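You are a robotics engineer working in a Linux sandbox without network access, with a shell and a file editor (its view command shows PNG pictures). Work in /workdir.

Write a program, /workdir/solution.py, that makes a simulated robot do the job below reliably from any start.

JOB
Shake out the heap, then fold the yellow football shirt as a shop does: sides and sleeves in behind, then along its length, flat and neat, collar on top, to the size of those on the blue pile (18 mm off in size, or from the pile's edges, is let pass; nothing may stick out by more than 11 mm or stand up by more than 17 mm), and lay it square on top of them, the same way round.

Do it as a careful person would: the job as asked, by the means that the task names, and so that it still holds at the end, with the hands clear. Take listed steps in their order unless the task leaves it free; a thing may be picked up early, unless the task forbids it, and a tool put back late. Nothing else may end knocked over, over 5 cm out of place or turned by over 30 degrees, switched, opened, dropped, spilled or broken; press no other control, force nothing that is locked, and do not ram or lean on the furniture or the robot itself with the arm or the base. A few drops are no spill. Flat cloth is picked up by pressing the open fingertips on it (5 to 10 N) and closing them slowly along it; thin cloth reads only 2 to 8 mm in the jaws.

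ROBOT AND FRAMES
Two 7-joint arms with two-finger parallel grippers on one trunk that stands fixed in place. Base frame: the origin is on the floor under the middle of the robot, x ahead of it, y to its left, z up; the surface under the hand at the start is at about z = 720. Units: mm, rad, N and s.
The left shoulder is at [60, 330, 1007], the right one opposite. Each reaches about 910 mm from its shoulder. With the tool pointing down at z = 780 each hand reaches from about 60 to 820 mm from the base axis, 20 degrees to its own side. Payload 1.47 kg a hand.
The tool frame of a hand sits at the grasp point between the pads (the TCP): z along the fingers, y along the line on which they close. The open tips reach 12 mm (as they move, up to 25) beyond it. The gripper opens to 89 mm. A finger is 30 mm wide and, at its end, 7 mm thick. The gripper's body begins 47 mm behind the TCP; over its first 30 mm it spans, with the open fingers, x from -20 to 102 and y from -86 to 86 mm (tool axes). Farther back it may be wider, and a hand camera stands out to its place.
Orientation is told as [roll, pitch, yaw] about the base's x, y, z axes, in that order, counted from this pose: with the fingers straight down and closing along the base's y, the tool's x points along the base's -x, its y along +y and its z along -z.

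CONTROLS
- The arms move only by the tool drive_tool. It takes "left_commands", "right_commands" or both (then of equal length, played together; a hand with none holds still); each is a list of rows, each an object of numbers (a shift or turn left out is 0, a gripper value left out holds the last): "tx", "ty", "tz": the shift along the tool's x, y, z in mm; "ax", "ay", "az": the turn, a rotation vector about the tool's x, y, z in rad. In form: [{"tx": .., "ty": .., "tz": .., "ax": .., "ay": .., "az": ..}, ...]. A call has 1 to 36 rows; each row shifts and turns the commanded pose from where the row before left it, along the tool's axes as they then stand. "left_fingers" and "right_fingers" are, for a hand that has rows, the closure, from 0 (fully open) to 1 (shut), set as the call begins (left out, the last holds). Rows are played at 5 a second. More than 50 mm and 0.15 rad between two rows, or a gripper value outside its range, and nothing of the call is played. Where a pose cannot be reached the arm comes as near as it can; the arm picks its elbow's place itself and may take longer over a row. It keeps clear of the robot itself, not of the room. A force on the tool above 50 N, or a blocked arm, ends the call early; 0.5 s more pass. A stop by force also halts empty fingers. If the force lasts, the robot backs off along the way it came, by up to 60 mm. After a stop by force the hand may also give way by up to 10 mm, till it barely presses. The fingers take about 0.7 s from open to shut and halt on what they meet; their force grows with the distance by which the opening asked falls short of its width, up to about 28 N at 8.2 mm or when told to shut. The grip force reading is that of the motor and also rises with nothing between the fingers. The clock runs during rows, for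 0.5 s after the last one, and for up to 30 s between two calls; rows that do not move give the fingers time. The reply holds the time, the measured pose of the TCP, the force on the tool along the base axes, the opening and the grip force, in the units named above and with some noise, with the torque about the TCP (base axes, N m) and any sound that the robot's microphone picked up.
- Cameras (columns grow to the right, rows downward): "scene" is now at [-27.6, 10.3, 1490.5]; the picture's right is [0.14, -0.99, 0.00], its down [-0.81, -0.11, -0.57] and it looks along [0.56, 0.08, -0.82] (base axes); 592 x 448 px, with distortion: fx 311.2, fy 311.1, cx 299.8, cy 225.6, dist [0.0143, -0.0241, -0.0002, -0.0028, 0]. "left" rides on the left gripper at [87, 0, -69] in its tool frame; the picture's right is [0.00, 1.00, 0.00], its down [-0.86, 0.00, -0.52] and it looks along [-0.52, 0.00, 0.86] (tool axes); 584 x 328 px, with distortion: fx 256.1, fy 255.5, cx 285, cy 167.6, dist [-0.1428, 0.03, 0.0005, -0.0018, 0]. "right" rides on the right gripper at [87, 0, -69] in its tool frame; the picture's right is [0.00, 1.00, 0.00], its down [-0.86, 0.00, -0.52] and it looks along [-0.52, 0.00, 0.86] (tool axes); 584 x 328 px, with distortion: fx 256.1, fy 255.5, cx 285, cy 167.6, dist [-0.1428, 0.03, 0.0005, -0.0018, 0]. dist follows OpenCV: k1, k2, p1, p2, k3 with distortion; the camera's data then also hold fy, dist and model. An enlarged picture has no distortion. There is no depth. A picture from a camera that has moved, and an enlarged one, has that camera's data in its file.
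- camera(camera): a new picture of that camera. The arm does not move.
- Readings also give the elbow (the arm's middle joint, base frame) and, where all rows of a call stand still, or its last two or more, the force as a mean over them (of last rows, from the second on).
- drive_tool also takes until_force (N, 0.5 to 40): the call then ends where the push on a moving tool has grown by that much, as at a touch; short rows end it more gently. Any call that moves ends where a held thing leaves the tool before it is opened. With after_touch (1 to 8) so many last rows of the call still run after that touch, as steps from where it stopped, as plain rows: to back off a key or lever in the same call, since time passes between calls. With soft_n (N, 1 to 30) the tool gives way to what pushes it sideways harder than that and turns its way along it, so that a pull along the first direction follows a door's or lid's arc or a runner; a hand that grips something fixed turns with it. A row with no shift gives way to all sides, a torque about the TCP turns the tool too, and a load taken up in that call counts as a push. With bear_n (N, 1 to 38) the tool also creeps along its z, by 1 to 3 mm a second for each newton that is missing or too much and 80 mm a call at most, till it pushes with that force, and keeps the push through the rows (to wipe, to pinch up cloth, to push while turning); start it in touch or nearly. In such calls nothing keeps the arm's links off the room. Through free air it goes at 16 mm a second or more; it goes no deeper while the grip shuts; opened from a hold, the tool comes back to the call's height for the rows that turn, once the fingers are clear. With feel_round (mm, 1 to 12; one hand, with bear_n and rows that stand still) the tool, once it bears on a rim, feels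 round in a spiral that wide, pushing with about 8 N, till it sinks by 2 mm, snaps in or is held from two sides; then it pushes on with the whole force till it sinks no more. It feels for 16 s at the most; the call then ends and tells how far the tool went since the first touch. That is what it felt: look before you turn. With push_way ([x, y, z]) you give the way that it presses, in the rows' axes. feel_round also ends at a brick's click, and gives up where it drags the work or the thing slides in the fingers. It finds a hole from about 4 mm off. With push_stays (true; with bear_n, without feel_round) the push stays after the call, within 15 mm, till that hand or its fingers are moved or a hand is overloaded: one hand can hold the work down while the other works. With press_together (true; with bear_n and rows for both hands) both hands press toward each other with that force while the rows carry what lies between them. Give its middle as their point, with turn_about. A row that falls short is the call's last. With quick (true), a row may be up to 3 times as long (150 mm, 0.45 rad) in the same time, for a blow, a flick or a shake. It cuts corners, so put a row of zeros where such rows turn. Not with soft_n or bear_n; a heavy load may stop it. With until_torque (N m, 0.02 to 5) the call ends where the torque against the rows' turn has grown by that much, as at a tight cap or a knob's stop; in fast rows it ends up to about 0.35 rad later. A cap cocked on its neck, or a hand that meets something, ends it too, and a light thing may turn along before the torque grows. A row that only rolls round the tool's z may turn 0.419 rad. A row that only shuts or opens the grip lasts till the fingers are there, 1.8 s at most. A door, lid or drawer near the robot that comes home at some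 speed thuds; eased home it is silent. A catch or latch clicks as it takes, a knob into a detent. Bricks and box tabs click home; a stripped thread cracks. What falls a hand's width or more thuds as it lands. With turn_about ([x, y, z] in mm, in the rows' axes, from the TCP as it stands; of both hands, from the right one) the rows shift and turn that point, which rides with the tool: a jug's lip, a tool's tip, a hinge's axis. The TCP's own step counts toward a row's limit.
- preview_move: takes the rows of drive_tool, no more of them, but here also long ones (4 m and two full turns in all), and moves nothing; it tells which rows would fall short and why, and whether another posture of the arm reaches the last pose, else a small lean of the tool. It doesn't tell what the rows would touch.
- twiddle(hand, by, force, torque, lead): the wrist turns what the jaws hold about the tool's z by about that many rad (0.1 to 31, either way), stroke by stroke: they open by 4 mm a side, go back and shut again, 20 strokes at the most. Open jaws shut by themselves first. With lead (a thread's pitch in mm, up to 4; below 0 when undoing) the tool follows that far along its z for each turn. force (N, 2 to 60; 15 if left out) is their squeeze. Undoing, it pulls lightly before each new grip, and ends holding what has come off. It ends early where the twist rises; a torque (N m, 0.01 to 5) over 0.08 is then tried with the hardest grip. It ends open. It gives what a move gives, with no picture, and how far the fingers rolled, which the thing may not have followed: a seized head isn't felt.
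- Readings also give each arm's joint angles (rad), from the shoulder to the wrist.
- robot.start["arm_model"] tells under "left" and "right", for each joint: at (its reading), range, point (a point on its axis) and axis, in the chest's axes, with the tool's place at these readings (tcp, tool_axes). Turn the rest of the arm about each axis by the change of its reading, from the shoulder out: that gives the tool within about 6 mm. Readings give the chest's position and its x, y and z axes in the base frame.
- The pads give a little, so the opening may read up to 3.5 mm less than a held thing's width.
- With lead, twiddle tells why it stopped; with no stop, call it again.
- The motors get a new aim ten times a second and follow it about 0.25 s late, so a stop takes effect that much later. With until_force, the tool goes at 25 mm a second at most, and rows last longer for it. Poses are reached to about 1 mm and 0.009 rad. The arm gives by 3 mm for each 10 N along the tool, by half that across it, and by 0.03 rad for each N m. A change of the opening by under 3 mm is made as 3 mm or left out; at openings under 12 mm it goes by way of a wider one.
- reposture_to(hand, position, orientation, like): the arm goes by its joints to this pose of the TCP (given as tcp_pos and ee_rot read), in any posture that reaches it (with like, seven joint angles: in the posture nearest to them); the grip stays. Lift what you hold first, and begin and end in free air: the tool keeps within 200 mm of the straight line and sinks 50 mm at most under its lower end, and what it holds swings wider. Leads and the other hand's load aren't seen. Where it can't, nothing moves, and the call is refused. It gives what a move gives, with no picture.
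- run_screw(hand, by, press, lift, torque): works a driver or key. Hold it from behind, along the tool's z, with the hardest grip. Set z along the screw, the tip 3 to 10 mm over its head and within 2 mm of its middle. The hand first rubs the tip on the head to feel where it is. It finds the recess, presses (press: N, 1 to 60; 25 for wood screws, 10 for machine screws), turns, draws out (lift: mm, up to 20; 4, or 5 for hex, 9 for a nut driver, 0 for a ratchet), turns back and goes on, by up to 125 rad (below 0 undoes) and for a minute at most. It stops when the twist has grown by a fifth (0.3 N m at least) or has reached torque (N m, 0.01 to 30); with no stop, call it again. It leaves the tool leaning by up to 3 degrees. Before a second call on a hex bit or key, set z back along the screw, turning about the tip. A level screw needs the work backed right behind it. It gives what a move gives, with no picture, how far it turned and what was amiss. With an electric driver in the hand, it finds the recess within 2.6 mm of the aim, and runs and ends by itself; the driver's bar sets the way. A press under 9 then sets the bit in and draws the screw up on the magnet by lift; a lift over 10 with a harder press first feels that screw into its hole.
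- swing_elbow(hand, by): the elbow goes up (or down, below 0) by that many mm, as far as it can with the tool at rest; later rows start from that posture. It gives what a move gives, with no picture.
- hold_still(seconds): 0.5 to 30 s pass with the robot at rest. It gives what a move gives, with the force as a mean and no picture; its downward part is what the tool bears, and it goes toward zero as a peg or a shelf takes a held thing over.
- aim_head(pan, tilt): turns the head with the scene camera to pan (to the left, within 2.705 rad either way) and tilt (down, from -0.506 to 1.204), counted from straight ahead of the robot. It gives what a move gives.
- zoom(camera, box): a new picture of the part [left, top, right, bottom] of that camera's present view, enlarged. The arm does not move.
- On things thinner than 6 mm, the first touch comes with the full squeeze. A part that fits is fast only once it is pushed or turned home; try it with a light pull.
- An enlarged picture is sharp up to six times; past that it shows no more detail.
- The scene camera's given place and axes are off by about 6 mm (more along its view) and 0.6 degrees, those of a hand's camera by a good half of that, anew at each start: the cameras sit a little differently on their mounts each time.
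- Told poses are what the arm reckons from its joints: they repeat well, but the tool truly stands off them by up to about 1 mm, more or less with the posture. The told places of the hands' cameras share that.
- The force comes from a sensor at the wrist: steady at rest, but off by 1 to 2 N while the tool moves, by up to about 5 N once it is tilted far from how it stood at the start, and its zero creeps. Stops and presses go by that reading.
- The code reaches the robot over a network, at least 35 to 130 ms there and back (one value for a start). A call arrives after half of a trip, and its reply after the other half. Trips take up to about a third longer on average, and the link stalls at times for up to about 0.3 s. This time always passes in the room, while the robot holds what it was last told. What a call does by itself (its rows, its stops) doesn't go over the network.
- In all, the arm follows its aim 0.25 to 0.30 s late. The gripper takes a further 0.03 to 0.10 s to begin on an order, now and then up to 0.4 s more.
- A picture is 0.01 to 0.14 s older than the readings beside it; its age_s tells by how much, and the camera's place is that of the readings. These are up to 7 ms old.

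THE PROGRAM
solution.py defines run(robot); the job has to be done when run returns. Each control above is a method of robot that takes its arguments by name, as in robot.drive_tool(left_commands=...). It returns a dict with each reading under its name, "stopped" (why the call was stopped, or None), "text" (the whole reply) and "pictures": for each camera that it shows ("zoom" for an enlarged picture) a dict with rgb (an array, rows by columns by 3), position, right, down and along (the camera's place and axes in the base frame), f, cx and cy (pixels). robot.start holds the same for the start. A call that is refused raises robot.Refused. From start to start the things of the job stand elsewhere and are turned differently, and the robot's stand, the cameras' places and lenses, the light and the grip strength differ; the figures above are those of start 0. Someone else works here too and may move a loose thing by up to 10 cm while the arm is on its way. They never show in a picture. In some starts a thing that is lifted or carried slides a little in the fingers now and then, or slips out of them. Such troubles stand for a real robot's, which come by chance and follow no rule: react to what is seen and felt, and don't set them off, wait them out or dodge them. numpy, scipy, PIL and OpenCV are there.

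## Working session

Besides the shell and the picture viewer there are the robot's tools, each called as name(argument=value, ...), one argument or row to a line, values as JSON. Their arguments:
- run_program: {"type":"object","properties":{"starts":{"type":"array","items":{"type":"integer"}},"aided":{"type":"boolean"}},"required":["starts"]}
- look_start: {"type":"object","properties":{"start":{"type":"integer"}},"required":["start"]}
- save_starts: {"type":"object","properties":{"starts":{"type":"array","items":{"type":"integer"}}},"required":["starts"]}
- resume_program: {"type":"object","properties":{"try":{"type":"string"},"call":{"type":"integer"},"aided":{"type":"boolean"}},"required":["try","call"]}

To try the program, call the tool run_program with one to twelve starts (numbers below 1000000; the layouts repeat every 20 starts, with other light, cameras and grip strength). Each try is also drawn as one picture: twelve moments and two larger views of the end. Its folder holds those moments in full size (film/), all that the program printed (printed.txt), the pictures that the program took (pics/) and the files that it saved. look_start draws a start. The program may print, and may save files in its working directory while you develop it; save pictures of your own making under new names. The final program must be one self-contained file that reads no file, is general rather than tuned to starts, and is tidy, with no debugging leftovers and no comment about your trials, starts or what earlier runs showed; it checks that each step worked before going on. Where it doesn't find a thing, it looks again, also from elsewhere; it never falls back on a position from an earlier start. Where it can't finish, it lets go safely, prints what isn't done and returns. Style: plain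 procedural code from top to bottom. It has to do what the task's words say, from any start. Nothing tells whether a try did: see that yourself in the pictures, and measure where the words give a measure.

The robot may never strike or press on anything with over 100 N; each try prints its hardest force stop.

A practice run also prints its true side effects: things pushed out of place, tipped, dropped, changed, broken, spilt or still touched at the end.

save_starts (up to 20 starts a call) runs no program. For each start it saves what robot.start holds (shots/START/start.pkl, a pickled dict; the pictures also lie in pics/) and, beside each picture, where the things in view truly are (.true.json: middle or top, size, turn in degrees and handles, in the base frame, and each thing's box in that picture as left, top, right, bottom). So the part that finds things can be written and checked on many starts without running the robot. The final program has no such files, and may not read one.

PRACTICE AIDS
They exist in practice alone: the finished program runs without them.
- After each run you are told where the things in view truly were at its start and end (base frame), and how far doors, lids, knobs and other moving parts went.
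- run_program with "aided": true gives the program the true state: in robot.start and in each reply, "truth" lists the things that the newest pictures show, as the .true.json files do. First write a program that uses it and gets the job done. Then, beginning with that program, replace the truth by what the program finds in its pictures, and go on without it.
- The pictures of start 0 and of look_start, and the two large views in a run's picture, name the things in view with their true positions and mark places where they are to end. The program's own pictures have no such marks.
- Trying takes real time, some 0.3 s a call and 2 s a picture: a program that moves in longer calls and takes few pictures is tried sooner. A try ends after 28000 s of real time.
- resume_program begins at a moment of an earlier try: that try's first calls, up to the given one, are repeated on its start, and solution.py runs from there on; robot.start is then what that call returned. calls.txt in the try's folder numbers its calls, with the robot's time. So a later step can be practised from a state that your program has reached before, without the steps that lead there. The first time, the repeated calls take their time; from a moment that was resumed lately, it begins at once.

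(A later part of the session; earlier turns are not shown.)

View /tmp/all0.png

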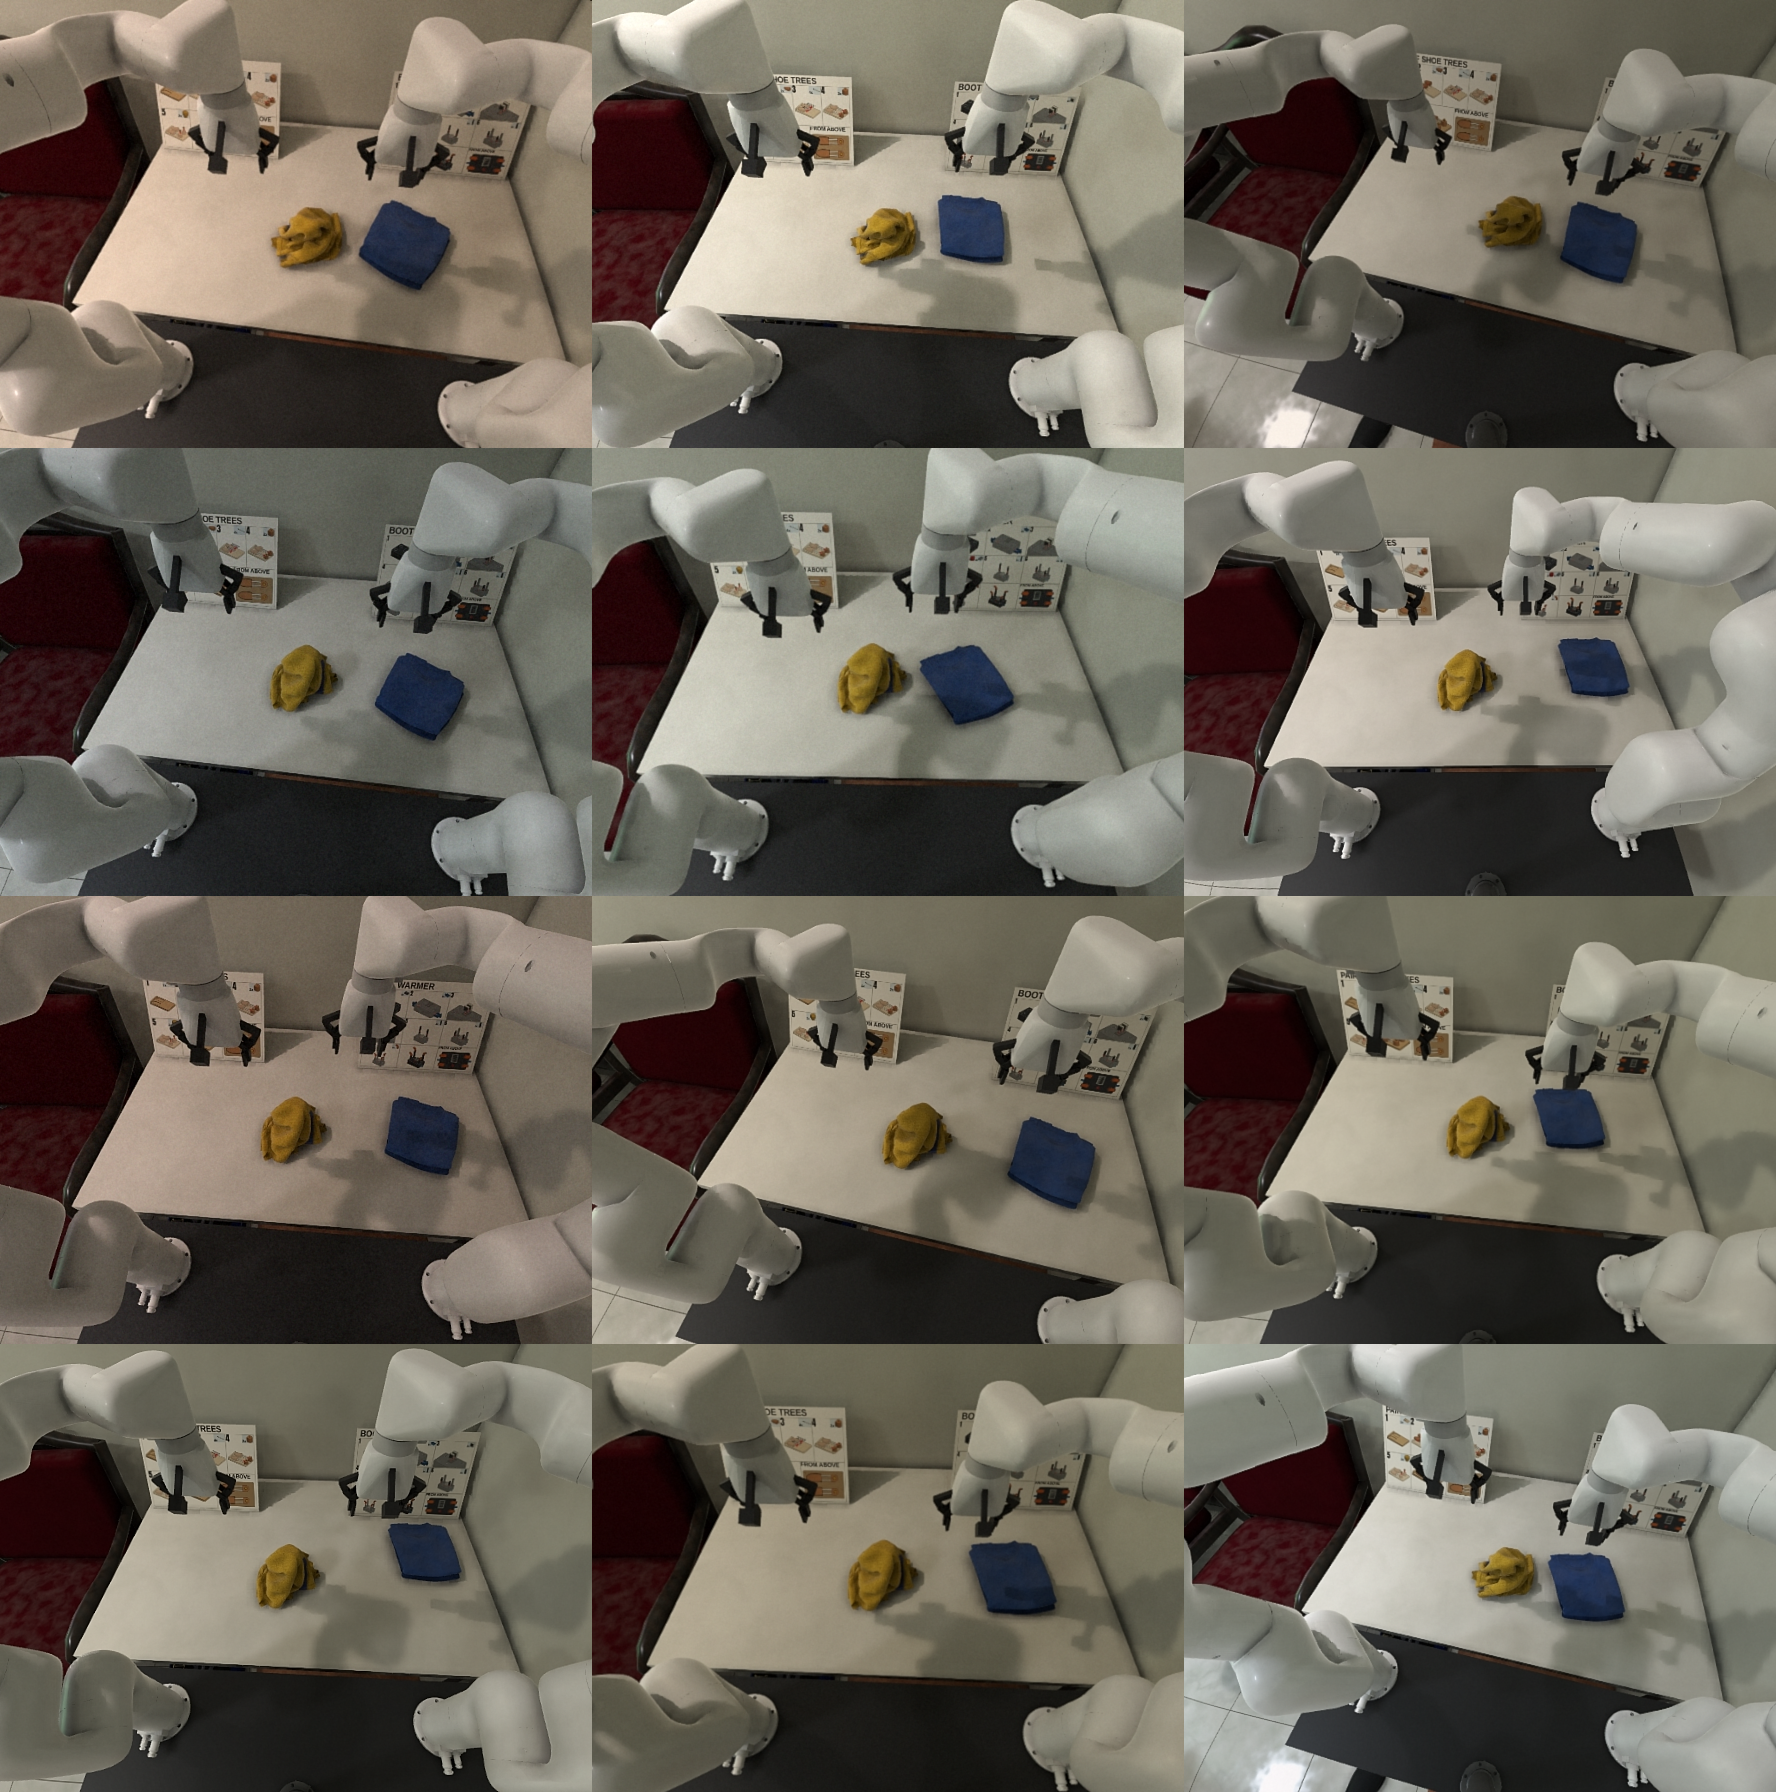

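View /tmp/all1.png

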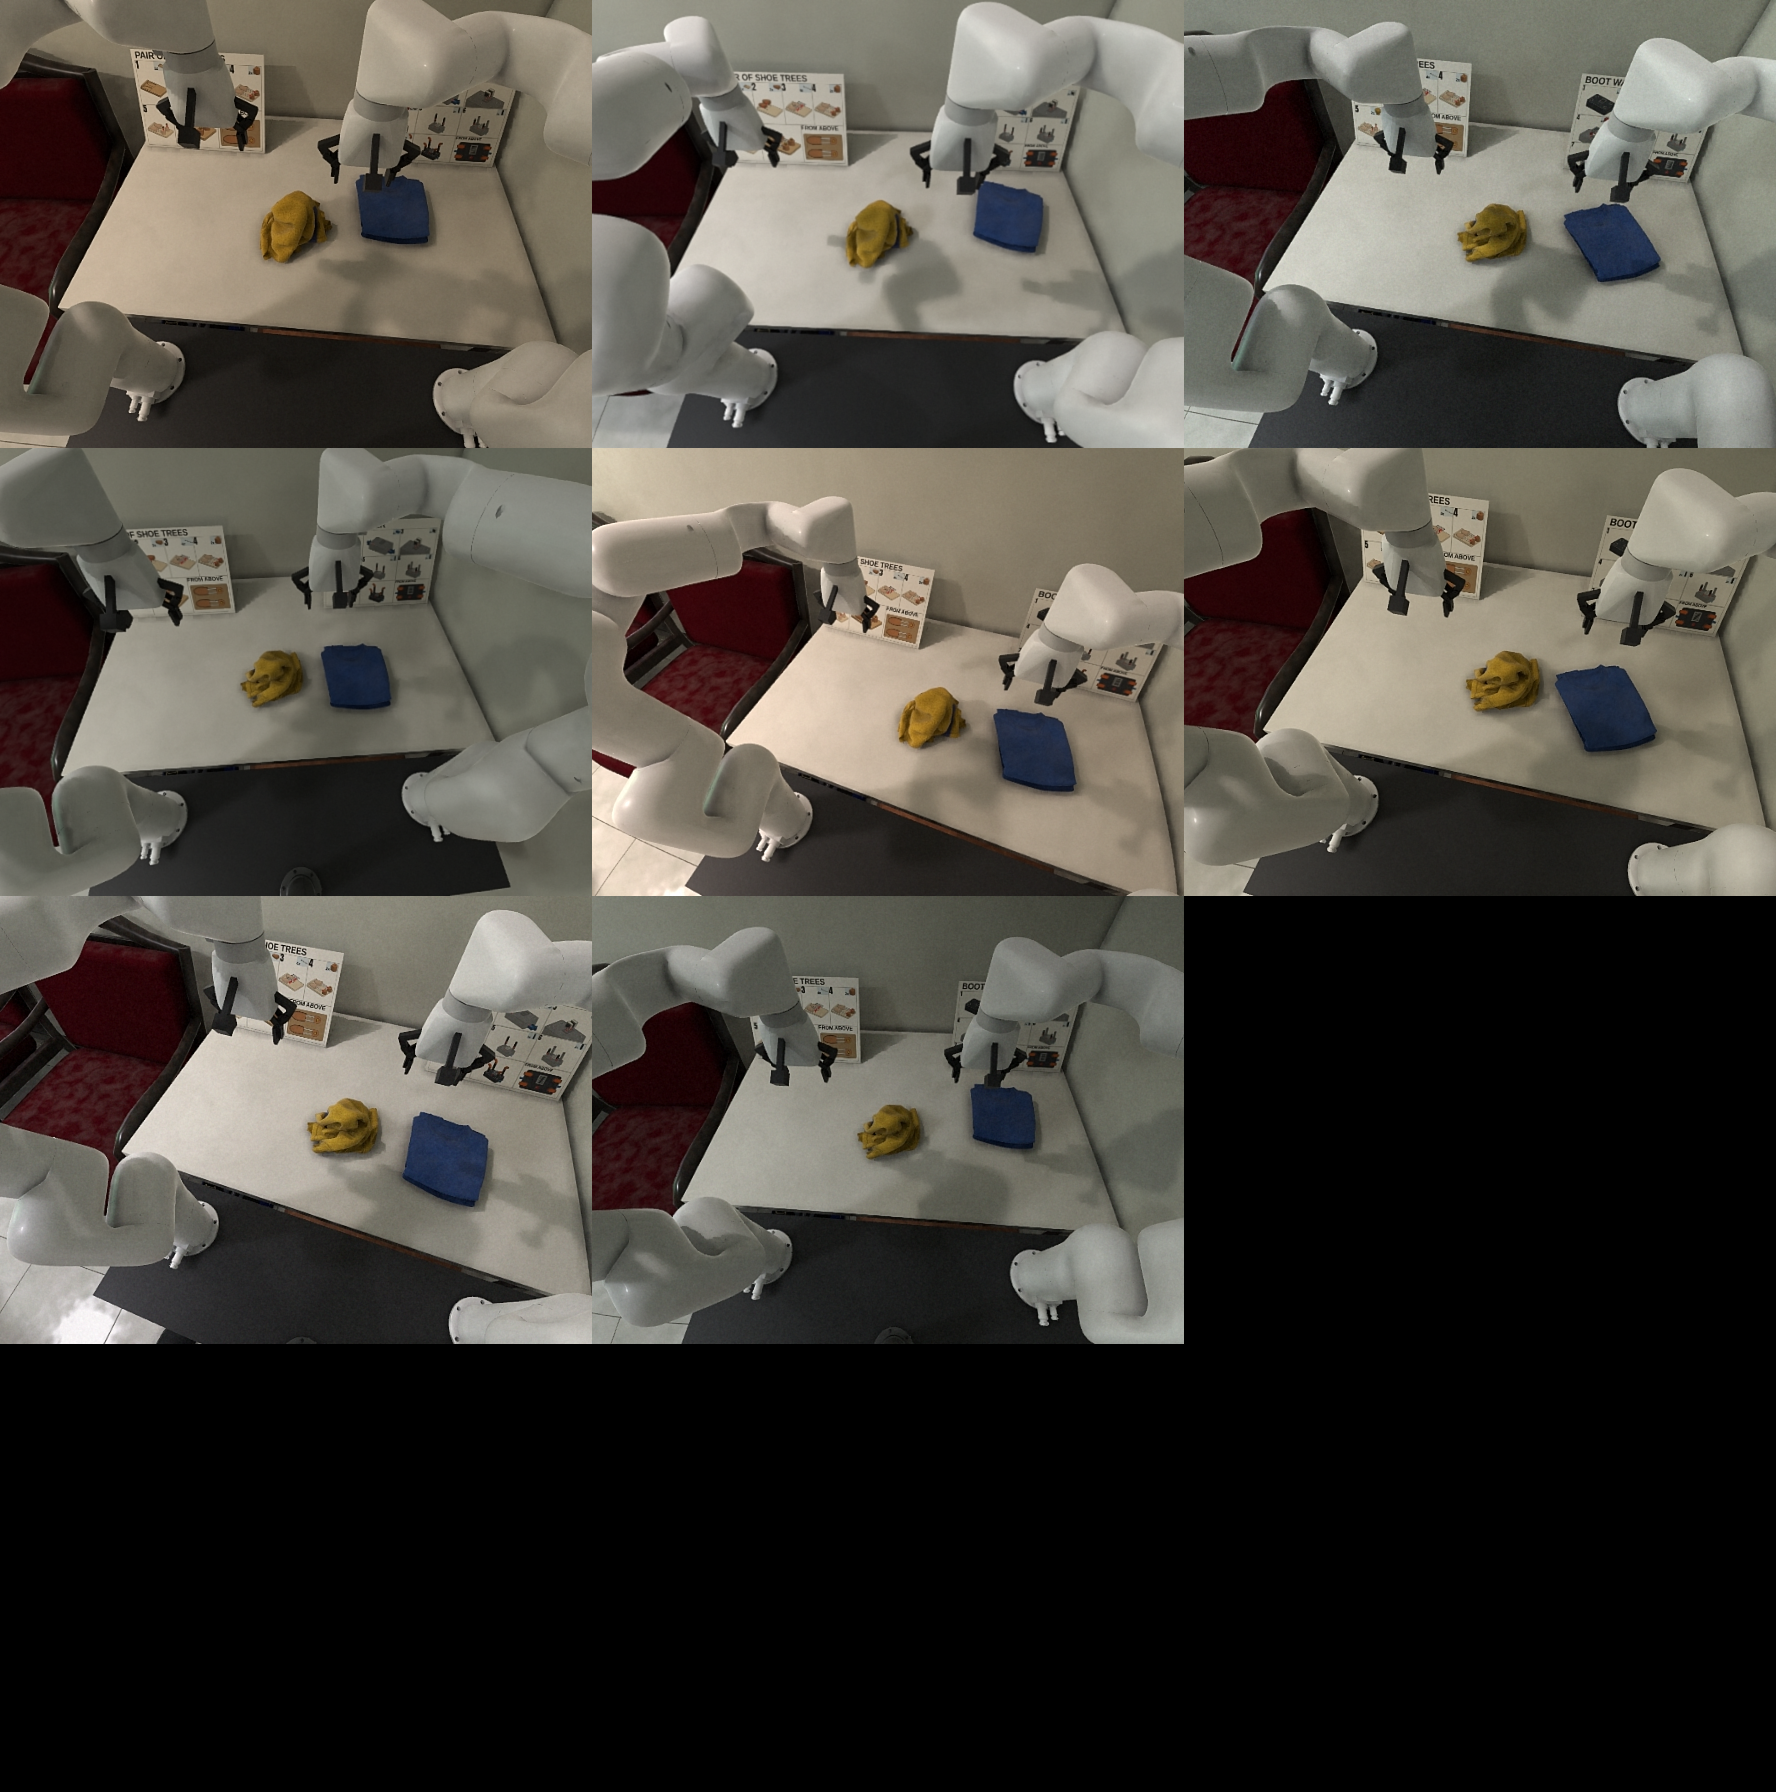

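```bash
python3 -c "
import importlib.metadata as m
print([(d.metadata['Name'],d.version) for d in m.distributions()])
import cv2; print([x for x in dir(cv2) if x[0].islower() and x in ('dnn','ximgproc','ml','optflow','xfeatures2d')])
"
```

```text
[('opencv-python-headless', '4.12.0.88'), ('PyOpenGL', '3.1.10'), ('scipy', '1.16.1'), ('pillow', '12.3.0'), ('fsspec', '2024.12.0'), ('numpy', '2.3.5'), ('absl-py', '2.2.2'), ('glfw', '2.10.0'), ('mujoco', '3.10.0'), ('etils', '1.12.0'), ('typing_extensions', '4.15.0'), ('importlib_resources', '6.4.4'), ('zipp', '3.21.0')]
['dnn', 'ml']
```

```bash
mkdir -p /workdir/dev; cd /workdir/dev; cat > util.py <<'E'
import numpy as np, cv2, json, pickle
from PIL import Image
def project(pic, P):
    d = np.asarray(P, float) - pic['position']
    z = d @ pic['along']
    x = d @ pic['right'] / z; y = d @ pic['down'] / z
    if pic.get('dist') is not None:
        k1,k2,p1,p2,k3 = pic['dist']
        r2 = x*x+y*y
        k = 1+k1*r2+k2*r2*r2+k3*r2**3
        x,y = x*k+2*p1*x*y+p2*(r2+2*x*x), y*k+p1*(r2+2*y*y)+2*p2*x*y
    return np.stack([pic['f']*x+pic['cx'], pic.get('fy',pic['f'])*y+pic['cy']],-1)
def ortho(pic, z=720, x0=100,x1=1050,y0=-750,y1=850,s=1.6):
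    xs=np.arange(x1,x0,-s); ys=np.arange(y1,y0,-s)
    X,Y=np.meshgrid(xs,ys,indexing='ij')
    uv=project(pic,np.stack([X,Y,np.full_like(X,z)],-1)).astype(np.float32)
    return cv2.remap(pic['rgb'],uv[...,0],uv[...,1],cv2.INTER_CUBIC)
def grid(im,x0=100,x1=1050,y0=-750,y1=850,s=1.6,step=100):
    im=im.copy()
    for x in range(int(np.ceil(x0/step))*step,int(x1),step):
        r=int((x1-x)/s); cv2.line(im,(0,r),(8,r),(255,0,0),1); cv2.putText(im,str(x),(10,r+4),0,0.35,(255,0,0),1)
        for y in range(int(np.ceil(y0/step))*step,int(y1),step):
            c=int((y1-y)/s); cv2.drawMarker(im,(c,r),(255,0,0),cv2.MARKER_CROSS,5,1)
    for y in range(int(np.ceil(y0/step))*step,int(y1),step):
        c=int((y1-y)/s); cv2.putText(im,str(y),(c-10,10),0,0.35,(255,0,0),1)
    return im
def load(path):
    path=path[:-4] if path.endswith('.png') else path
    p=json.load(open(path+'.json'))
    p={k:(np.array(v) if isinstance(v,list) else v) for k,v in p.items()}
    p['rgb']=np.array(Image.open(path+'.png').convert('RGB'))
    return p
E
python3 -c "
from util import *
ims=[]
for s in (0,9):
    d=pickle.load(open(f'../shots/{s}/start.pkl','rb'))
    ims.append(grid(ortho(d['pictures']['scene'])))
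Image.fromarray(np.vstack(ims)).save('/tmp/o.png')
for s in range(20):
    d=pickle.load(open(f'../shots/{s}/start.pkl','rb'))
    print(s,d['pictures']['scene']['position'],d['pictures']['scene']['f'],d['head pan, tilt'],d['chest position'],d['left_tcp_pos'],d['right_tcp_pos'],d['left_joint angles'],d['right_joint angles'])
"
```

```text
0 [ -27.6   10.3 1490.5] 311.2 [0.138, 0.965] [-0.0, 0.0, 1007.0] [418.8, 197.3, 1047.4] [447.1, -119.6, 1028.0] [0.672, -0.342, -0.271, 2.14, -0.091, 1.332, -2.702] [0.7, -0.131, -0.188, 2.007, -0.026, 1.264, -2.621]
1 [ -27.2    4.6 1490.2] 281.0 [0.061, 0.969] [-0.0, 0.1, 1007.1] [390.2, 248.5, 1078.9] [435.6, -156.8, 1067.4] [0.609, -0.492, -0.281, 2.164, -0.131, 1.454, -2.765] [1.496, -0.387, -0.881, 1.979, -0.3, 1.422, -2.443]
2 [ -31.3   18.  1488. ] 274.0 [0.25, 0.998] [-0.0, -0.2, 1007.0] [439.0, 304.5, 989.0] [446.7, -121.2, 992.7] [1.281, -0.663, -0.99, 2.265, -0.56, 1.325, -2.583] [0.642, -0.117, -0.141, 2.094, -0.017, 1.162, -2.632]
3 [ -27.5    9.2 1490.4] 294.1 [0.122, 0.965] [-0.1, -0.0, 1007.0] [389.6, 250.1, 1092.4] [436.9, -153.7, 1042.2] [0.606, -0.49, -0.274, 2.124, -0.129, 1.492, -2.77] [1.45, -0.356, -0.869, 2.042, -0.278, 1.344, -2.463]
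4 [ -27.2    2.4 1490.1] 304.2 [0.033, 0.97] [0.0, -0.0, 1007.0] [415.0, 203.9, 1020.8] [454.8, -83.4, 1044.8] [1.457, -0.609, -0.887, 2.204, -0.469, 1.377, -2.374] [0.464, -0.047, 0.091, 1.869, 0.003, 1.319, -2.587]
5 [-2.7200e+01 -3.0000e-01  1.4902e+03] 265.2 [-0.003, 0.969] [0.1, 0.1, 1006.8] [413.2, 208.6, 1077.9] [528.6, -93.4, 998.3] [1.375, -0.564, -0.782, 2.061, -0.387, 1.508, -2.436] [0.068, 0.185, 0.436, 1.744, -0.082, 1.232, -2.615]
6 [ -26.7    5.2 1490.9] 289.3 [0.068, 0.96] [0.0, -0.0, 1007.1] [417.2, 201.3, 1075.4] [491.1, -86.2, 1056.7] [1.382, -0.534, -0.792, 2.053, -0.37, 1.487, -2.442] [0.274, 0.056, 0.25, 1.719, -0.014, 1.368, -2.616]
7 [ -28.1   18.3 1491.5] 297.9 [0.243, 0.949] [0.0, -0.0, 1006.9] [472.5, 248.8, 1004.3] [439.3, -145.5, 1060.2] [1.534, -0.534, -1.122, 2.108, -0.494, 1.318, -2.534] [1.515, -0.346, -0.902, 1.974, -0.274, 1.393, -2.45]
8 [ -27.4    6.9 1490.2] 273.0 [0.093, 0.969] [-0.1, 0.0, 1007.0] [409.7, 215.6, 1096.1] [444.5, -131.1, 1015.6] [0.929, -0.426, -0.475, 2.032, -0.19, 1.496, -2.637] [0.941, -0.166, -0.431, 2.063, -0.073, 1.23, -2.601]
9 [ -27.1    4.6 1490.3] 276.7 [0.061, 0.967] [-0.1, -0.0, 1007.0] [439.7, 239.5, 1055.5] [441.0, -141.6, 1064.6] [1.192, -0.454, -0.775, 2.08, -0.318, 1.407, -2.615] [1.456, -0.305, -0.859, 1.953, -0.234, 1.395, -2.48]
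10 [ -27.4    3.7 1490. ] 312.8 [0.051, 0.972] [0.0, 0.0, 1006.9] [391.3, 246.9, 1061.0] [442.3, -137.1, 994.5] [0.616, -0.492, -0.288, 2.213, -0.136, 1.405, -2.759] [0.922, -0.173, -0.428, 2.131, -0.077, 1.168, -2.613]
11 [ -30.5   16.5 1488.5] 271.2 [0.227, 0.991] [0.0, -0.2, 1007.1] [421.8, 189.6, 1078.2] [446.8, -122.1, 999.6] [0.67, -0.318, -0.251, 2.033, -0.079, 1.417, -2.698] [0.696, -0.124, -0.194, 2.079, -0.026, 1.183, -2.625]
12 [ -27.5    6.9 1490.1] 312.6 [0.091, 0.969] [-0.1, 0.0, 1007.0] [416.3, 201.2, 1092.9] [384.5, -74.4, 1055.9] [1.503, -0.588, -0.838, 1.995, -0.426, 1.567, -2.384] [0.71, -0.225, -0.04, 2.023, -0.009, 1.342, -2.466]
13 [ -27.4    2.7 1489.9] 295.2 [0.037, 0.972] [-0.1, 0.0, 1007.1] [479.4, 342.6, 1018.5] [378.8, -98.4, 1074.3] [-1.066, -0.342, 0.911, 2.093, 0.279, 1.276, 2.871] [0.836, -0.291, -0.176, 2.028, -0.051, 1.401, -2.466]
14 [ -27.8   11.7 1490.4] 297.2 [0.157, 0.965] [0.0, -0.0, 1007.0] [450.2, 236.2, 987.9] [430.8, -169.4, 1003.6] [1.396, -0.496, -0.998, 2.213, -0.438, 1.244, -2.534] [1.442, -0.415, -0.897, 2.175, -0.337, 1.251, -2.442]
15 [ -29.5   -4.5 1487.7] 269.4 [-0.063, 1.004] [-0.0, 0.0, 1006.9] [379.9, 263.9, 1096.2] [451.7, -103.5, 1055.0] [1.019, -0.639, -0.56, 2.131, -0.323, 1.573, -2.588] [0.506, -0.094, 0.017, 1.892, 0.002, 1.342, -2.618]
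16 [ -25.2   27.7 1498.8] 281.0 [0.346, 0.859] [0.2, 0.0, 1007.1] [479.7, 324.5, 1041.7] [442.1, -136.6, 1007.5] [1.255, -0.459, -1.028, 2.023, -0.396, 1.384, -2.787] [1.068, -0.19, -0.555, 2.096, -0.108, 1.21, -2.583]
17 [ -29.2   15.3 1489.6] 317.0 [0.208, 0.977] [0.1, 0.1, 1006.9] [402.9, 227.0, 1040.6] [438.5, -147.1, 1018.8] [0.644, -0.431, -0.29, 2.227, -0.122, 1.333, -2.733] [1.456, -0.323, -0.888, 2.087, -0.258, 1.272, -2.468]
18 [ -32.2   23.7 1488.8] 298.9 [0.328, 0.986] [0.1, -0.1, 1007.0] [384.0, 259.0, 1096.0] [453.0, -94.2, 1029.8] [1.037, -0.621, -0.569, 2.119, -0.319, 1.566, -2.583] [0.534, -0.07, 0.005, 1.939, 0.0, 1.271, -2.602]
19 [ -27.2    6.6 1490.4] 276.7 [0.087, 0.965] [0.1, 0.2, 1007.0] [397.8, 236.3, 1047.7] [435.1, -156.3, 1025.7] [0.632, -0.461, -0.291, 2.229, -0.131, 1.358, -2.744] [1.449, -0.367, -0.88, 2.093, -0.288, 1.3, -2.457]
```

View /tmp/o.png

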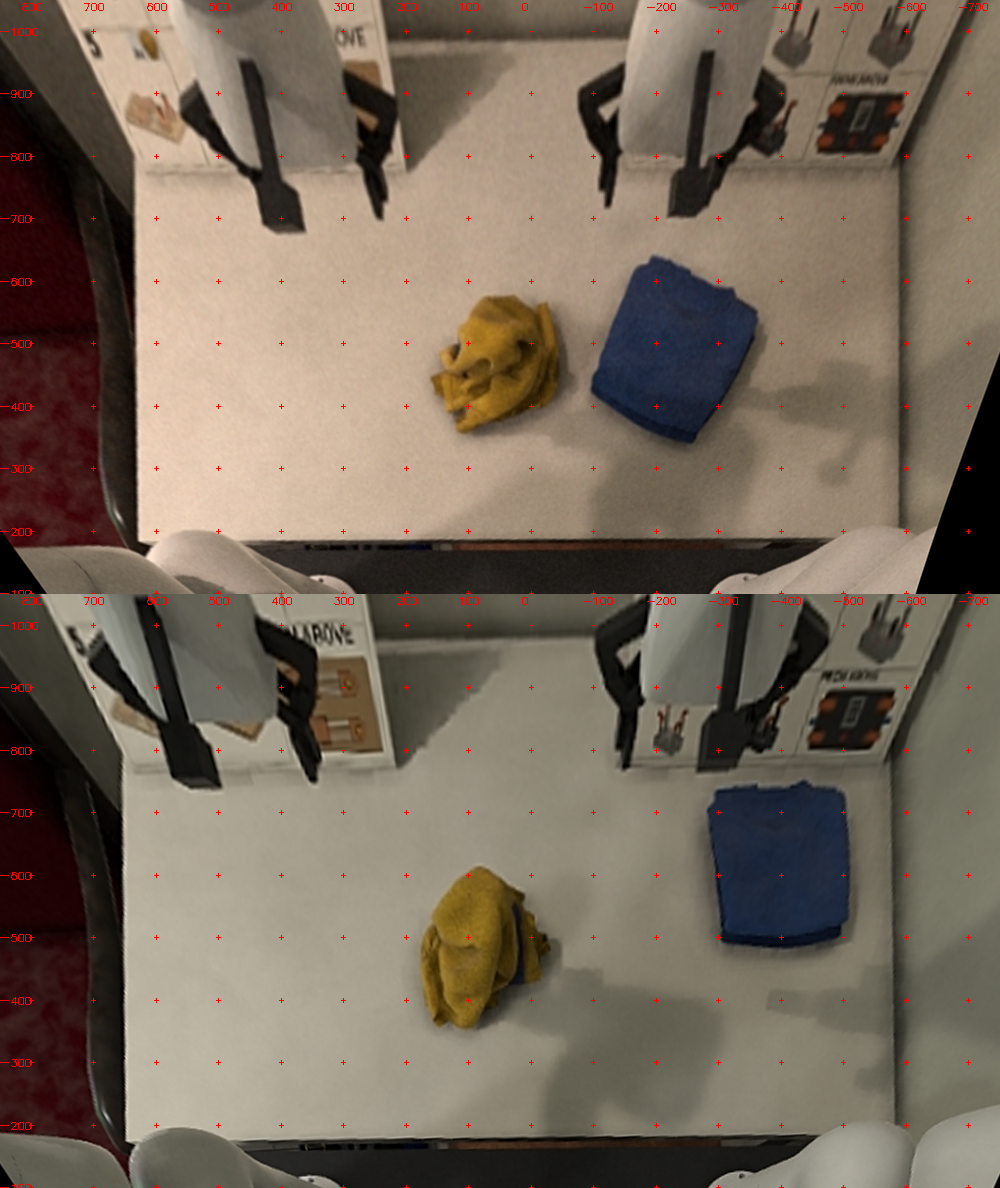

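```bash
cd /workdir/dev; cat > base.py <<'E'
import numpy as np
import cv2
import time, pickle
from scipy.spatial.transform import Rotation as Rot

HANDS = ("left", "right")
DOWN = np.diag([-1.0, 1.0, -1.0])
S = {}

def tool(yaw=0.0, pitch=0.0, roll=0.0):
    return Rot.from_euler("xyz", [roll, pitch, yaw]).as_matrix() @ DOWN

def measured(h):
    r = S["last"]
    return np.array(r[h + "_tcp_pos"], float), Rot.from_euler("xyz", r[h + "_ee_rot"]).as_matrix() @ DOWN

def begin(robot):
    S["robot"] = robot
    S["last"] = robot.start
    S["cmd"] = {h: measured(h) for h in HANDS}
    S['t0'] = time.time()

def report(tag=''):
    r = S['last']
    print(tag, 't=%.1f real=%.0f' % (r['time'], time.time()-S['t0']), r['stopped'], *[f"| {h[0]} {r[h+'_tcp_pos']} {r[h+'_ee_rot']} F{r[h+'_ft_force']} o{r[h+'_opening']} g{r[h+'_gripper_force']}" for h in HANDS], list(r.get('pictures',{})), flush=True)

def rows_for(h, poses):
    p, R = S["cmd"][h]
    rows = []
    for q, Q in poses:
        t = R.T @ (q - p)
        a = Rot.from_matrix(R.T @ Q).as_rotvec()
        rows.append(dict(zip(("tx", "ty", "tz", "ax", "ay", "az"), map(float, (*t, *a)))))
        p, R = q, Q
    return rows

def play(paths, fingers=None, **kw):
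    n = len(next(iter(paths.values())))
    for i in range(0, n, 36):
        args = {}
        for h, path in paths.items():
            args[h + "_commands"] = rows_for(h, path[i:i + 36])
            if fingers and h in fingers:
                args[h + "_fingers"] = fingers[h]
        r = S["last"] = S["robot"].drive_tool(**args, **kw)
        for h, path in paths.items():
            S["cmd"][h] = path[i:i + 36][-1]
            if r["stopped"] or "bear_n" in kw or 'until_force' in kw:
                S["cmd"][h] = measured(h)
        if r["stopped"]:
            break
    return r

def line(a, b, n):
    (p, R), (q, Q) = a, b
    w = Rot.from_matrix(R.T @ Q).as_rotvec()
    return [(p + (q - p) * k / n, R @ Rot.from_rotvec(w * k / n).as_matrix()) for k in range(1, n + 1)]

def move(*legs, step=45.0, turn=0.14, fingers=None, **kw):
    now = {h: S["cmd"][h] for leg in legs for h in leg}
    paths = {h: [] for h in now}
    for leg in legs:
        goal = dict(now)
        for h, g in leg.items():
            goal[h] = (np.array(g[0], float), g[1] if g[1] is not None else now[h][1])
        n = 1
        for h in now:
            n = max(n, int(np.ceil(np.linalg.norm(goal[h][0] - now[h][0]) / step)),
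                    int(np.ceil(Rot.from_matrix(now[h][1].T @ goal[h][1]).magnitude() / turn)))
        for h in now:
            paths[h] += line(now[h], goal[h], n)
        now = goal
    return play(paths, fingers, **kw)

def still(hands, n=1, fingers=None, **kw):
    return play({h: [S['cmd'][h]]*n for h in hands}, fingers, **kw)

def truth():
    for t in S['last'].get('truth', []):
        if 'yellow' in t['name']: print('   truth', t)
E
cat > e1.py <<'E'
def run(robot):
    begin(robot)
    print(robot.start.get('truth'))
    r=move({'left':([420,330,1050],tool()),'right':([440,-218,1000],tool(0,0.54))}); report('a'); print(r['text'])
    r=robot.camera(camera='right'); print(r['text'])
    robot.zoom(camera='right',box=[150,30,430,300])
    move({'right':([400,-400,1050],tool())}); report('b')
    robot.zoom(camera='scene',box=[250,170,470,320])
    move({'left':([451,50,900],tool())}); report('c')
    r=move({'left':([451,50,770],tool())},until_force=5); report('d'); print(r['text'])
    r=still(['left'],5,{'left':1}); report('e'); print(r['text'])
    move({'left':([451,150,1250],tool())}); report('f')
    S['last']=robot.camera(camera='scene'); truth()
    move({'right':([400,-300,1000],tool(np.pi/2,-1.0))}); report('g')
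    S['last']=robot.camera(camera='right'); truth()
    S['last']=robot.hold_still(seconds=2); report('h')
    S['last']=robot.camera(camera='scene'); truth()
E
cat base.py e1.py > ../solution.py
```

```text
(no output)
```

run_program(
  starts=[0],
  aided=true,
)

```text
start 0: the program ran to its end; ended at 23 s after 14 calls; force stops 0; side effects: kit shirt is still touched; picture: runs/003_start0/film.png
truly, at the start (base frame, mm): yellow football shirt middle [451.0, 50.0, 755.0], its own corners (two of the hem, then the upper outer ends) [[532.0, 45.0, 722.0], [456.0, 27.0, 721.0], [434.0, 148.0, 721.0], [512.0, -23.0, 723.0]], the middle of its top edge [360.0, 103.0, 721.0], 17% lying open; folded blue shirt middle [477.0, -218.0, 751.0], turned -115.0 degrees; folded blue shirt middle [471.0, -220.0, 730.0], turned -118.0 degrees
truly, at the end (base frame, mm): yellow football shirt middle [448.0, 149.0, 1181.0], its own corners (two of the hem, then the upper outer ends) [[516.0, 160.0, 1081.0], [462.0, 147.0, 1156.0], [419.0, 166.0, 1113.0], [472.0, 118.0, 1018.0]], the middle of its top edge [348.0, 174.0, 1150.0], 11% lying open; folded blue shirt middle [477.0, -218.0, 751.0], turned -115.0 degrees; folded blue shirt middle [471.0, -220.0, 730.0], turned -118.0 degrees
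 [-0.15, 0.31, 2.31]
left_torque: [-0.01, 0.0, 0.0]
left_opening: 17.2
left_gripper_force: 27.7
left_joint angles: [0.778, 0.368, -0.157, 2.201, 0.103, 0.579, -2.594]
left_elbow: [175.0, 228.2, 1262.0]
right_tcp_pos: [399.8, -399.7, 1049.8]
right_ee_rot: [0.0, -0.002, -0.002]
right_ft_force: [-0.1, 0.0, -0.1]
right_mean force: [-0.01, 0.0, -0.12]
right_torque: [0.0, -0.01, 0.0]
right_opening: 88.8
right_gripper_force: 0.0
right_joint angles: [0.529, -0.557, -0.564, 2.225, -0.29, 1.405, -3.056]
right_elbow: [-27.1, -413.1, 1279.0]
left joints allow a turn about the tool's z of: [1.222, -6.283]
chest position: [-0.0, 0.0, 1007.0]
chest axes: [[1.0, 0.0, 0.0], [0.0, 1.0, 0.0], [0.0, 0.0, 1.0]]
head pan, tilt: [0.138, 0.965]
f t=18.2 real=76 None | l [451.3, 151.0, 1248.9] [-0.002, 0.0, 0.001] F[0.1, 0.2, -0.8] o16.8 g27.3 | r [399.8, -399.7, 1049.9] [0.0, -0.002, -0.002] F[-0.2, 0.0, -0.1] o88.8 g0.1 []
   truth {'name': 'yellow football shirt', 'centre': [448.0, 149.0, 1182.0], 'corners': [[542.0, 137.0, 1082.0], [529.0, 206.0, 1110.0], [345.0, 196.0, 1161.0], [368.0, 87.0, 1122.0]], 'top_z': 1282.0, 'own_corners': [[514.0, 161.0, 1082.0], [462.0, 146.0, 1158.0], [419.0, 168.0, 1114.0], [472.0, 110.0, 1018.0]], 'lies_open': 0.12, 'neck': [347.0, 175.0, 1152.0]}
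g t=19.9 real=89 stopped in row 3 (right hand): the arm was blocked (forearm on something outside); the commanded pose is now the measured one | l [451.5, 150.9, 1248.2] [-0.003, 0.0, 0.002] F[0.1, -0.1, -0.8] o16.8 g26.8 | r [399.2, -389.0, 1043.6] [0.07, -0.081, 0.152] F[0.0, 0.1, -0.8] o88.8 g0.0 []
   truth {'name': 'yellow football shirt', 'centre': [448.0, 150.0, 1181.0], 'corners': [[543.0, 139.0, 1082.0], [530.0, 204.0, 1109.0], [346.0, 197.0, 1159.0], [371.0, 85.0, 1121.0]], 'top_z': 1281.0, 'own_corners': [[517.0, 159.0, 1082.0], [462.0, 147.0, 1156.0], [419.0, 166.0, 1113.0], [472.0, 123.0, 1017.0]], 'lies_open': 0.11, 'neck': [348.0, 175.0, 1150.0]}
h t=22.6 real=109 None | l [451.4, 150.8, 1248.2] [-0.003, 0.0, 0.002] F[0.1, 0.0, -0.9] o16.8 g27.2 | r [399.2, -388.9, 1043.1] [0.068, -0.082, 0.152] F[0.1, 0.0, -0.3] o88.8 g0.1 []
   truth {'name': 'yellow football shirt', 'centre': [448.0, 149.0, 1181.0], 'corners': [[543.0, 138.0, 1082.0], [530.0, 205.0, 1109.0], [346.0, 196.0, 1158.0], [370.0, 85.0, 1121.0]], 'top_z': 1281.0, 'own_corners': [[516.0, 160.0, 1081.0], [462.0, 147.0, 1156.0], [419.0, 166.0, 1113.0], [472.0, 118.0, 1018.0]], 'lies_open': 0.11, 'neck': [348.0, 174.0, 1150.0]}
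```

```bash
cd /workdir/runs/003_start0; ls -R; cat calls.txt | cut -c1-200; head -c 7000 printed.txt
```

```text
.:
calls.txt
film
film.png
pics
printed.txt
solution.py

./film:
00_0s.png
01_6s.png
02_6s.png
03_12s.png
04_12s.png
05_18s.png
06_18s.png
07_18s.png
08_18s.png
09_23s.png
10_23s.png
11_23s.png

./pics:
000_left.json
000_left.png
000_right.json
000_right.png
000_scene.json
000_scene.png
002_right.json
002_right.png
003_zoom.json
003_zoom.png
005_zoom.json
005_zoom.png
013_scene.json
013_scene.png
015_right.json
015_right.png
017_scene.json
017_scene.png
1 1.6 s drive_tool
2 1.7 s camera
3 1.8 s zoom
4 3.5 s drive_tool
5 3.6 s zoom
6 5.9 s drive_tool
7 11.7 s drive_tool
8 15.2 s drive_tool
9 18.2 s drive_tool
10 18.3 s camera
11 19.9 s drive_tool
12 20.0 s camera
13 22.6 s hold_still
14 22.7 s camera
[{'name': 'yellow football shirt', 'centre': [451.0, 50.0, 755.0], 'corners': [[560.0, -18.0, 724.0], [480.0, 150.0, 726.0], [353.0, 116.0, 730.0], [413.0, -35.0, 730.0]], 'top_z': 848.0, 'own_corners': [[532.0, 45.0, 722.0], [456.0, 27.0, 721.0], [434.0, 148.0, 721.0], [512.0, -23.0, 723.0]], 'lies_open': 0.17, 'neck': [360.0, 103.0, 721.0]}, {'name': 'folded blue shirt', 'centre': [477.0, -218.0, 751.0], 'size': [215.0, 244.0, 21.0], 'yaw': -115.0, 'tilt': 0, 'foot_top_z': [741.0, 761.0]}, {'name': 'folded blue shirt', 'centre': [471.0, -220.0, 730.0], 'size': [215.0, 244.0, 21.0], 'yaw': -118.0, 'tilt': 0, 'foot_top_z': [718.0, 742.0]}]
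a t=1.6 real=1 None | l [419.8, 330.8, 1049.5] [-0.002, 0.0, 0.001] F[0.0, 0.1, -0.1] o88.8 g0.1 | r [440.4, -218.0, 999.1] [-0.002, 0.543, 0.001] F[0.2, 0.2, -0.7] o88.8 g0.0 []
time: 1.6
left_tcp_pos: [419.8, 330.8, 1049.5]
left_ee_rot: [-0.002, 0.0, 0.001]
left_ft_force: [0.0, 0.1, -0.1]
left_torque: [-0.02, 0.0, 0.0]
left_opening: 88.8
left_gripper_force: 0.1
left_joint angles: [0.553, -0.459, -0.449, 2.196, -0.195, 1.368, -2.955]
left_elbow: [-1.8, 395.0, 1291.0]
right_tcp_pos: [440.4, -218.0, 999.1]
right_ee_rot: [-0.002, 0.543, 0.001]
right_ft_force: [0.2, 0.2, -0.7]
right_torque: [-0.01, 0.06, 0.01]
right_opening: 88.8
right_gripper_force: 0.0
right_joint angles: [0.525, 0.194, -0.342, 1.712, 0.154, 1.782, -2.981]
right_elbow: [160.1, -293.1, 1284.9]
left joints allow a turn about the tool's z of: [1.222, -6.283]
right joints allow a turn about the tool's z of: [6.283, 0.0]
chest position: [0.1, 0.0, 1007.0]
chest axes: [[1.0, 0.0001, -0.0001], [-0.0001, 1.0, 0.0], [0.0001, 0.0, 1.0]]
head pan, tilt: [0.138, 0.965]
taken
b t=3.5 real=3 None | l [419.9, 330.3, 1049.2] [-0.002, 0.0, 0.001] F[0.0, 0.0, -0.1] o88.8 g0.0 | r [400.1, -399.1, 1048.8] [0.003, -0.002, 0.0] F[0.3, 0.6, -0.1] o88.8 g0.0 []
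c t=5.9 real=4 None | l [451.5, 49.4, 899.4] [0.002, 0.002, 0.001] F[0.1, 0.1, 0.3] o88.8 g0.1 | r [399.8, -399.8, 1049.8] [0.0, -0.002, -0.002] F[0.2, -0.1, -0.3] o88.8 g0.1 []
d t=11.7 real=23 None | l [450.9, 50.3, 770.1] [0.0, 0.0, 0.001] F[0.0, -0.4, 1.3] o88.8 g0.0 | r [399.8, -399.8, 1049.8] [0.0, -0.002, -0.002] F[-0.1, 0.0, -0.1] o88.8 g0.2 []
time: 11.7
left_tcp_pos: [450.9, 50.3, 770.1]
left_ee_rot: [0.0, 0.0, 0.001]
left_ft_force: [0.0, -0.4, 1.3]
left_torque: [0.02, 0.01, 0.01]
left_opening: 88.8
left_gripper_force: 0.0
left_joint angles: [0.782, 0.368, -0.159, 2.203, 0.105, 0.578, -2.594]
left_elbow: [175.0, 228.2, 1262.0]
right_tcp_pos: [399.8, -399.8, 1049.8]
right_ee_rot: [0.0, -0.002, -0.002]
right_ft_force: [-0.1, 0.0, -0.1]
right_torque: [0.0, -0.01, 0.0]
right_opening: 88.8
right_gripper_force: 0.2
right_joint angles: [0.529, -0.557, -0.564, 2.225, -0.29, 1.405, -3.056]
right_elbow: [-27.1, -413.1, 1279.0]
left joints allow a turn about the tool's z of: [1.222, -6.283]
chest position: [-0.0, 0.0, 1007.0]
chest axes: [[1.0, 0.0, 0.0], [0.0, 1.0, 0.0], [0.0, 0.0, 1.0]]
head pan, tilt: [0.138, 0.965]
e t=15.2 real=51 None | l [451.6, 50.5, 770.9] [-0.002, 0.0, 0.001] F[-0.3, 0.6, 2.6] o17.2 g27.7 | r [399.8, -399.7, 1049.8] [0.0, -0.002, -0.002] F[-0.1, 0.0, -0.1] o88.8 g0.0 []
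time: 15.2
left_tcp_pos: [451.6, 50.5, 770.9]
left_ee_rot: [-0.002, 0.0, 0.001]
left_ft_force: [-0.3, 0.6, 2.6]
left_mean force: [-0.15, 0.31, 2.31]
left_torque: [-0.01, 0.0, 0.0]
left_opening: 17.2
left_gripper_force: 27.7
left_joint angles: [0.778, 0.368, -0.157, 2.201, 0.103, 0.579, -2.594]
left_elbow: [175.0, 228.2, 1262.0]
right_tcp_pos: [399.8, -399.7, 1049.8]
right_ee_rot: [0.0, -0.002, -0.002]
right_ft_force: [-0.1, 0.0, -0.1]
right_mean force: [-0.01, 0.0, -0.12]
right_torque: [0.0, -0.01, 0.0]
right_opening: 88.8
right_gripper_force: 0.0
right_joint angles: [0.529, -0.557, -0.564, 2.225, -0.29, 1.405, -3.056]
right_elbow: [-27.1, -413.1, 1279.0]
left joints allow a turn about the tool's z of: [1.222, -6.283]
chest position: [-0.0, 0.0, 1007.0]
chest axes: [[1.0, 0.0, 0.0], [0.0, 1.0, 0.0], [0.0, 0.0, 1.0]]
head pan, tilt: [0.138, 0.965]
f t=18.2 real=76 None | l [451.3, 151.0, 1248.9] [-0.002, 0.0, 0.001] F[0.1, 0.2, -0.8] o16.8 g27.3 | r [399.8, -399.7, 1049.9] [0.0, -0.002, -0.002] F[-0.2, 0.0, -0.1] o88.8 g0.1 []
   truth {'name': 'yellow football shirt', 'centre': [448.0, 149.0, 1182.0], 'corners': [[542.0, 137.0, 1082.0], [529.0, 206.0, 1110.0], [345.0, 196.0, 1161.0], [368.0, 87.0, 1122.0]], 'top_z': 1282.0, 'own_corners': [[514.0, 161.0, 1082.0], [462.0, 146.0, 1158.0], [419.0, 168.0, 1114.0], [472.0, 110.0, 1018.0]], 'lies_open': 0.12, 'neck': [347.0, 175.0, 1152.0]}
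g t=19.9 real=89 stopped in row 3 (right hand): the arm was blocked (forearm on something outside); the commanded pose is now the measured one | l [451.5, 150.9, 1248.2] [-0.003, 0.0, 0.002] F[0.1, -0.1, -0.8] o16.8 g26.8 | r [399.2, -389.0, 1043.6] [0.07, -0.081, 0.152] F[0.0, 0.1, -0.8] o88.8 g0.0 []
   truth {'name': 'yellow football shirt', 'centre': [448.0, 150.0, 1181.0], 'corners': [[543.0, 139.0, 1082.0], [530.0, 204.0, 1109.0], [346.0, 197.0, 1159.0], [371.0, 85.0, 1121.0]], 'top_z': 1281.0, 'own_corners': [[517.0, 159.0, 1082.0], [462.0, 147.0, 1156.0], [419.0, 166.0, 1113.0], [472.0, 123.0, 1017.0]], 'lies_open': 0.11, 'neck': [348.0, 175.0, 1150.0]}
h t=22.6 real=109 None | l [451.4, 150.8, 1248.2] [-0.003, 0.0, 0.002] F[0.1, 0.0, -0.9] o16.8 g27.2 | r [399.2, -388.9, 1043.1] [0.068, -0.082, 0.152] F[0.1, 0.0, -0.3] o88.8 g0.1 []
   truth {'name': 'yellow football shirt', 'centre': [448.0, 149.0, 1181.0], 'corners': [[543.0, 138.0, 1082.0], [530.0, 205.0, 1109.0], [346.0, 196.0, 1158.0], [370.0, 85.0, 1121.0]], 'top_z': 1281.0, 'own_corners': [[516.0, 160.0, 1081.0], [462.0, 147.0, 1156.0], [419.0, 166.0, 1113.0], [472.0, 118.0, 1018.0]], 'lies_open': 0.11, 'neck': [348.0, 174.0, 1150.0]}
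```

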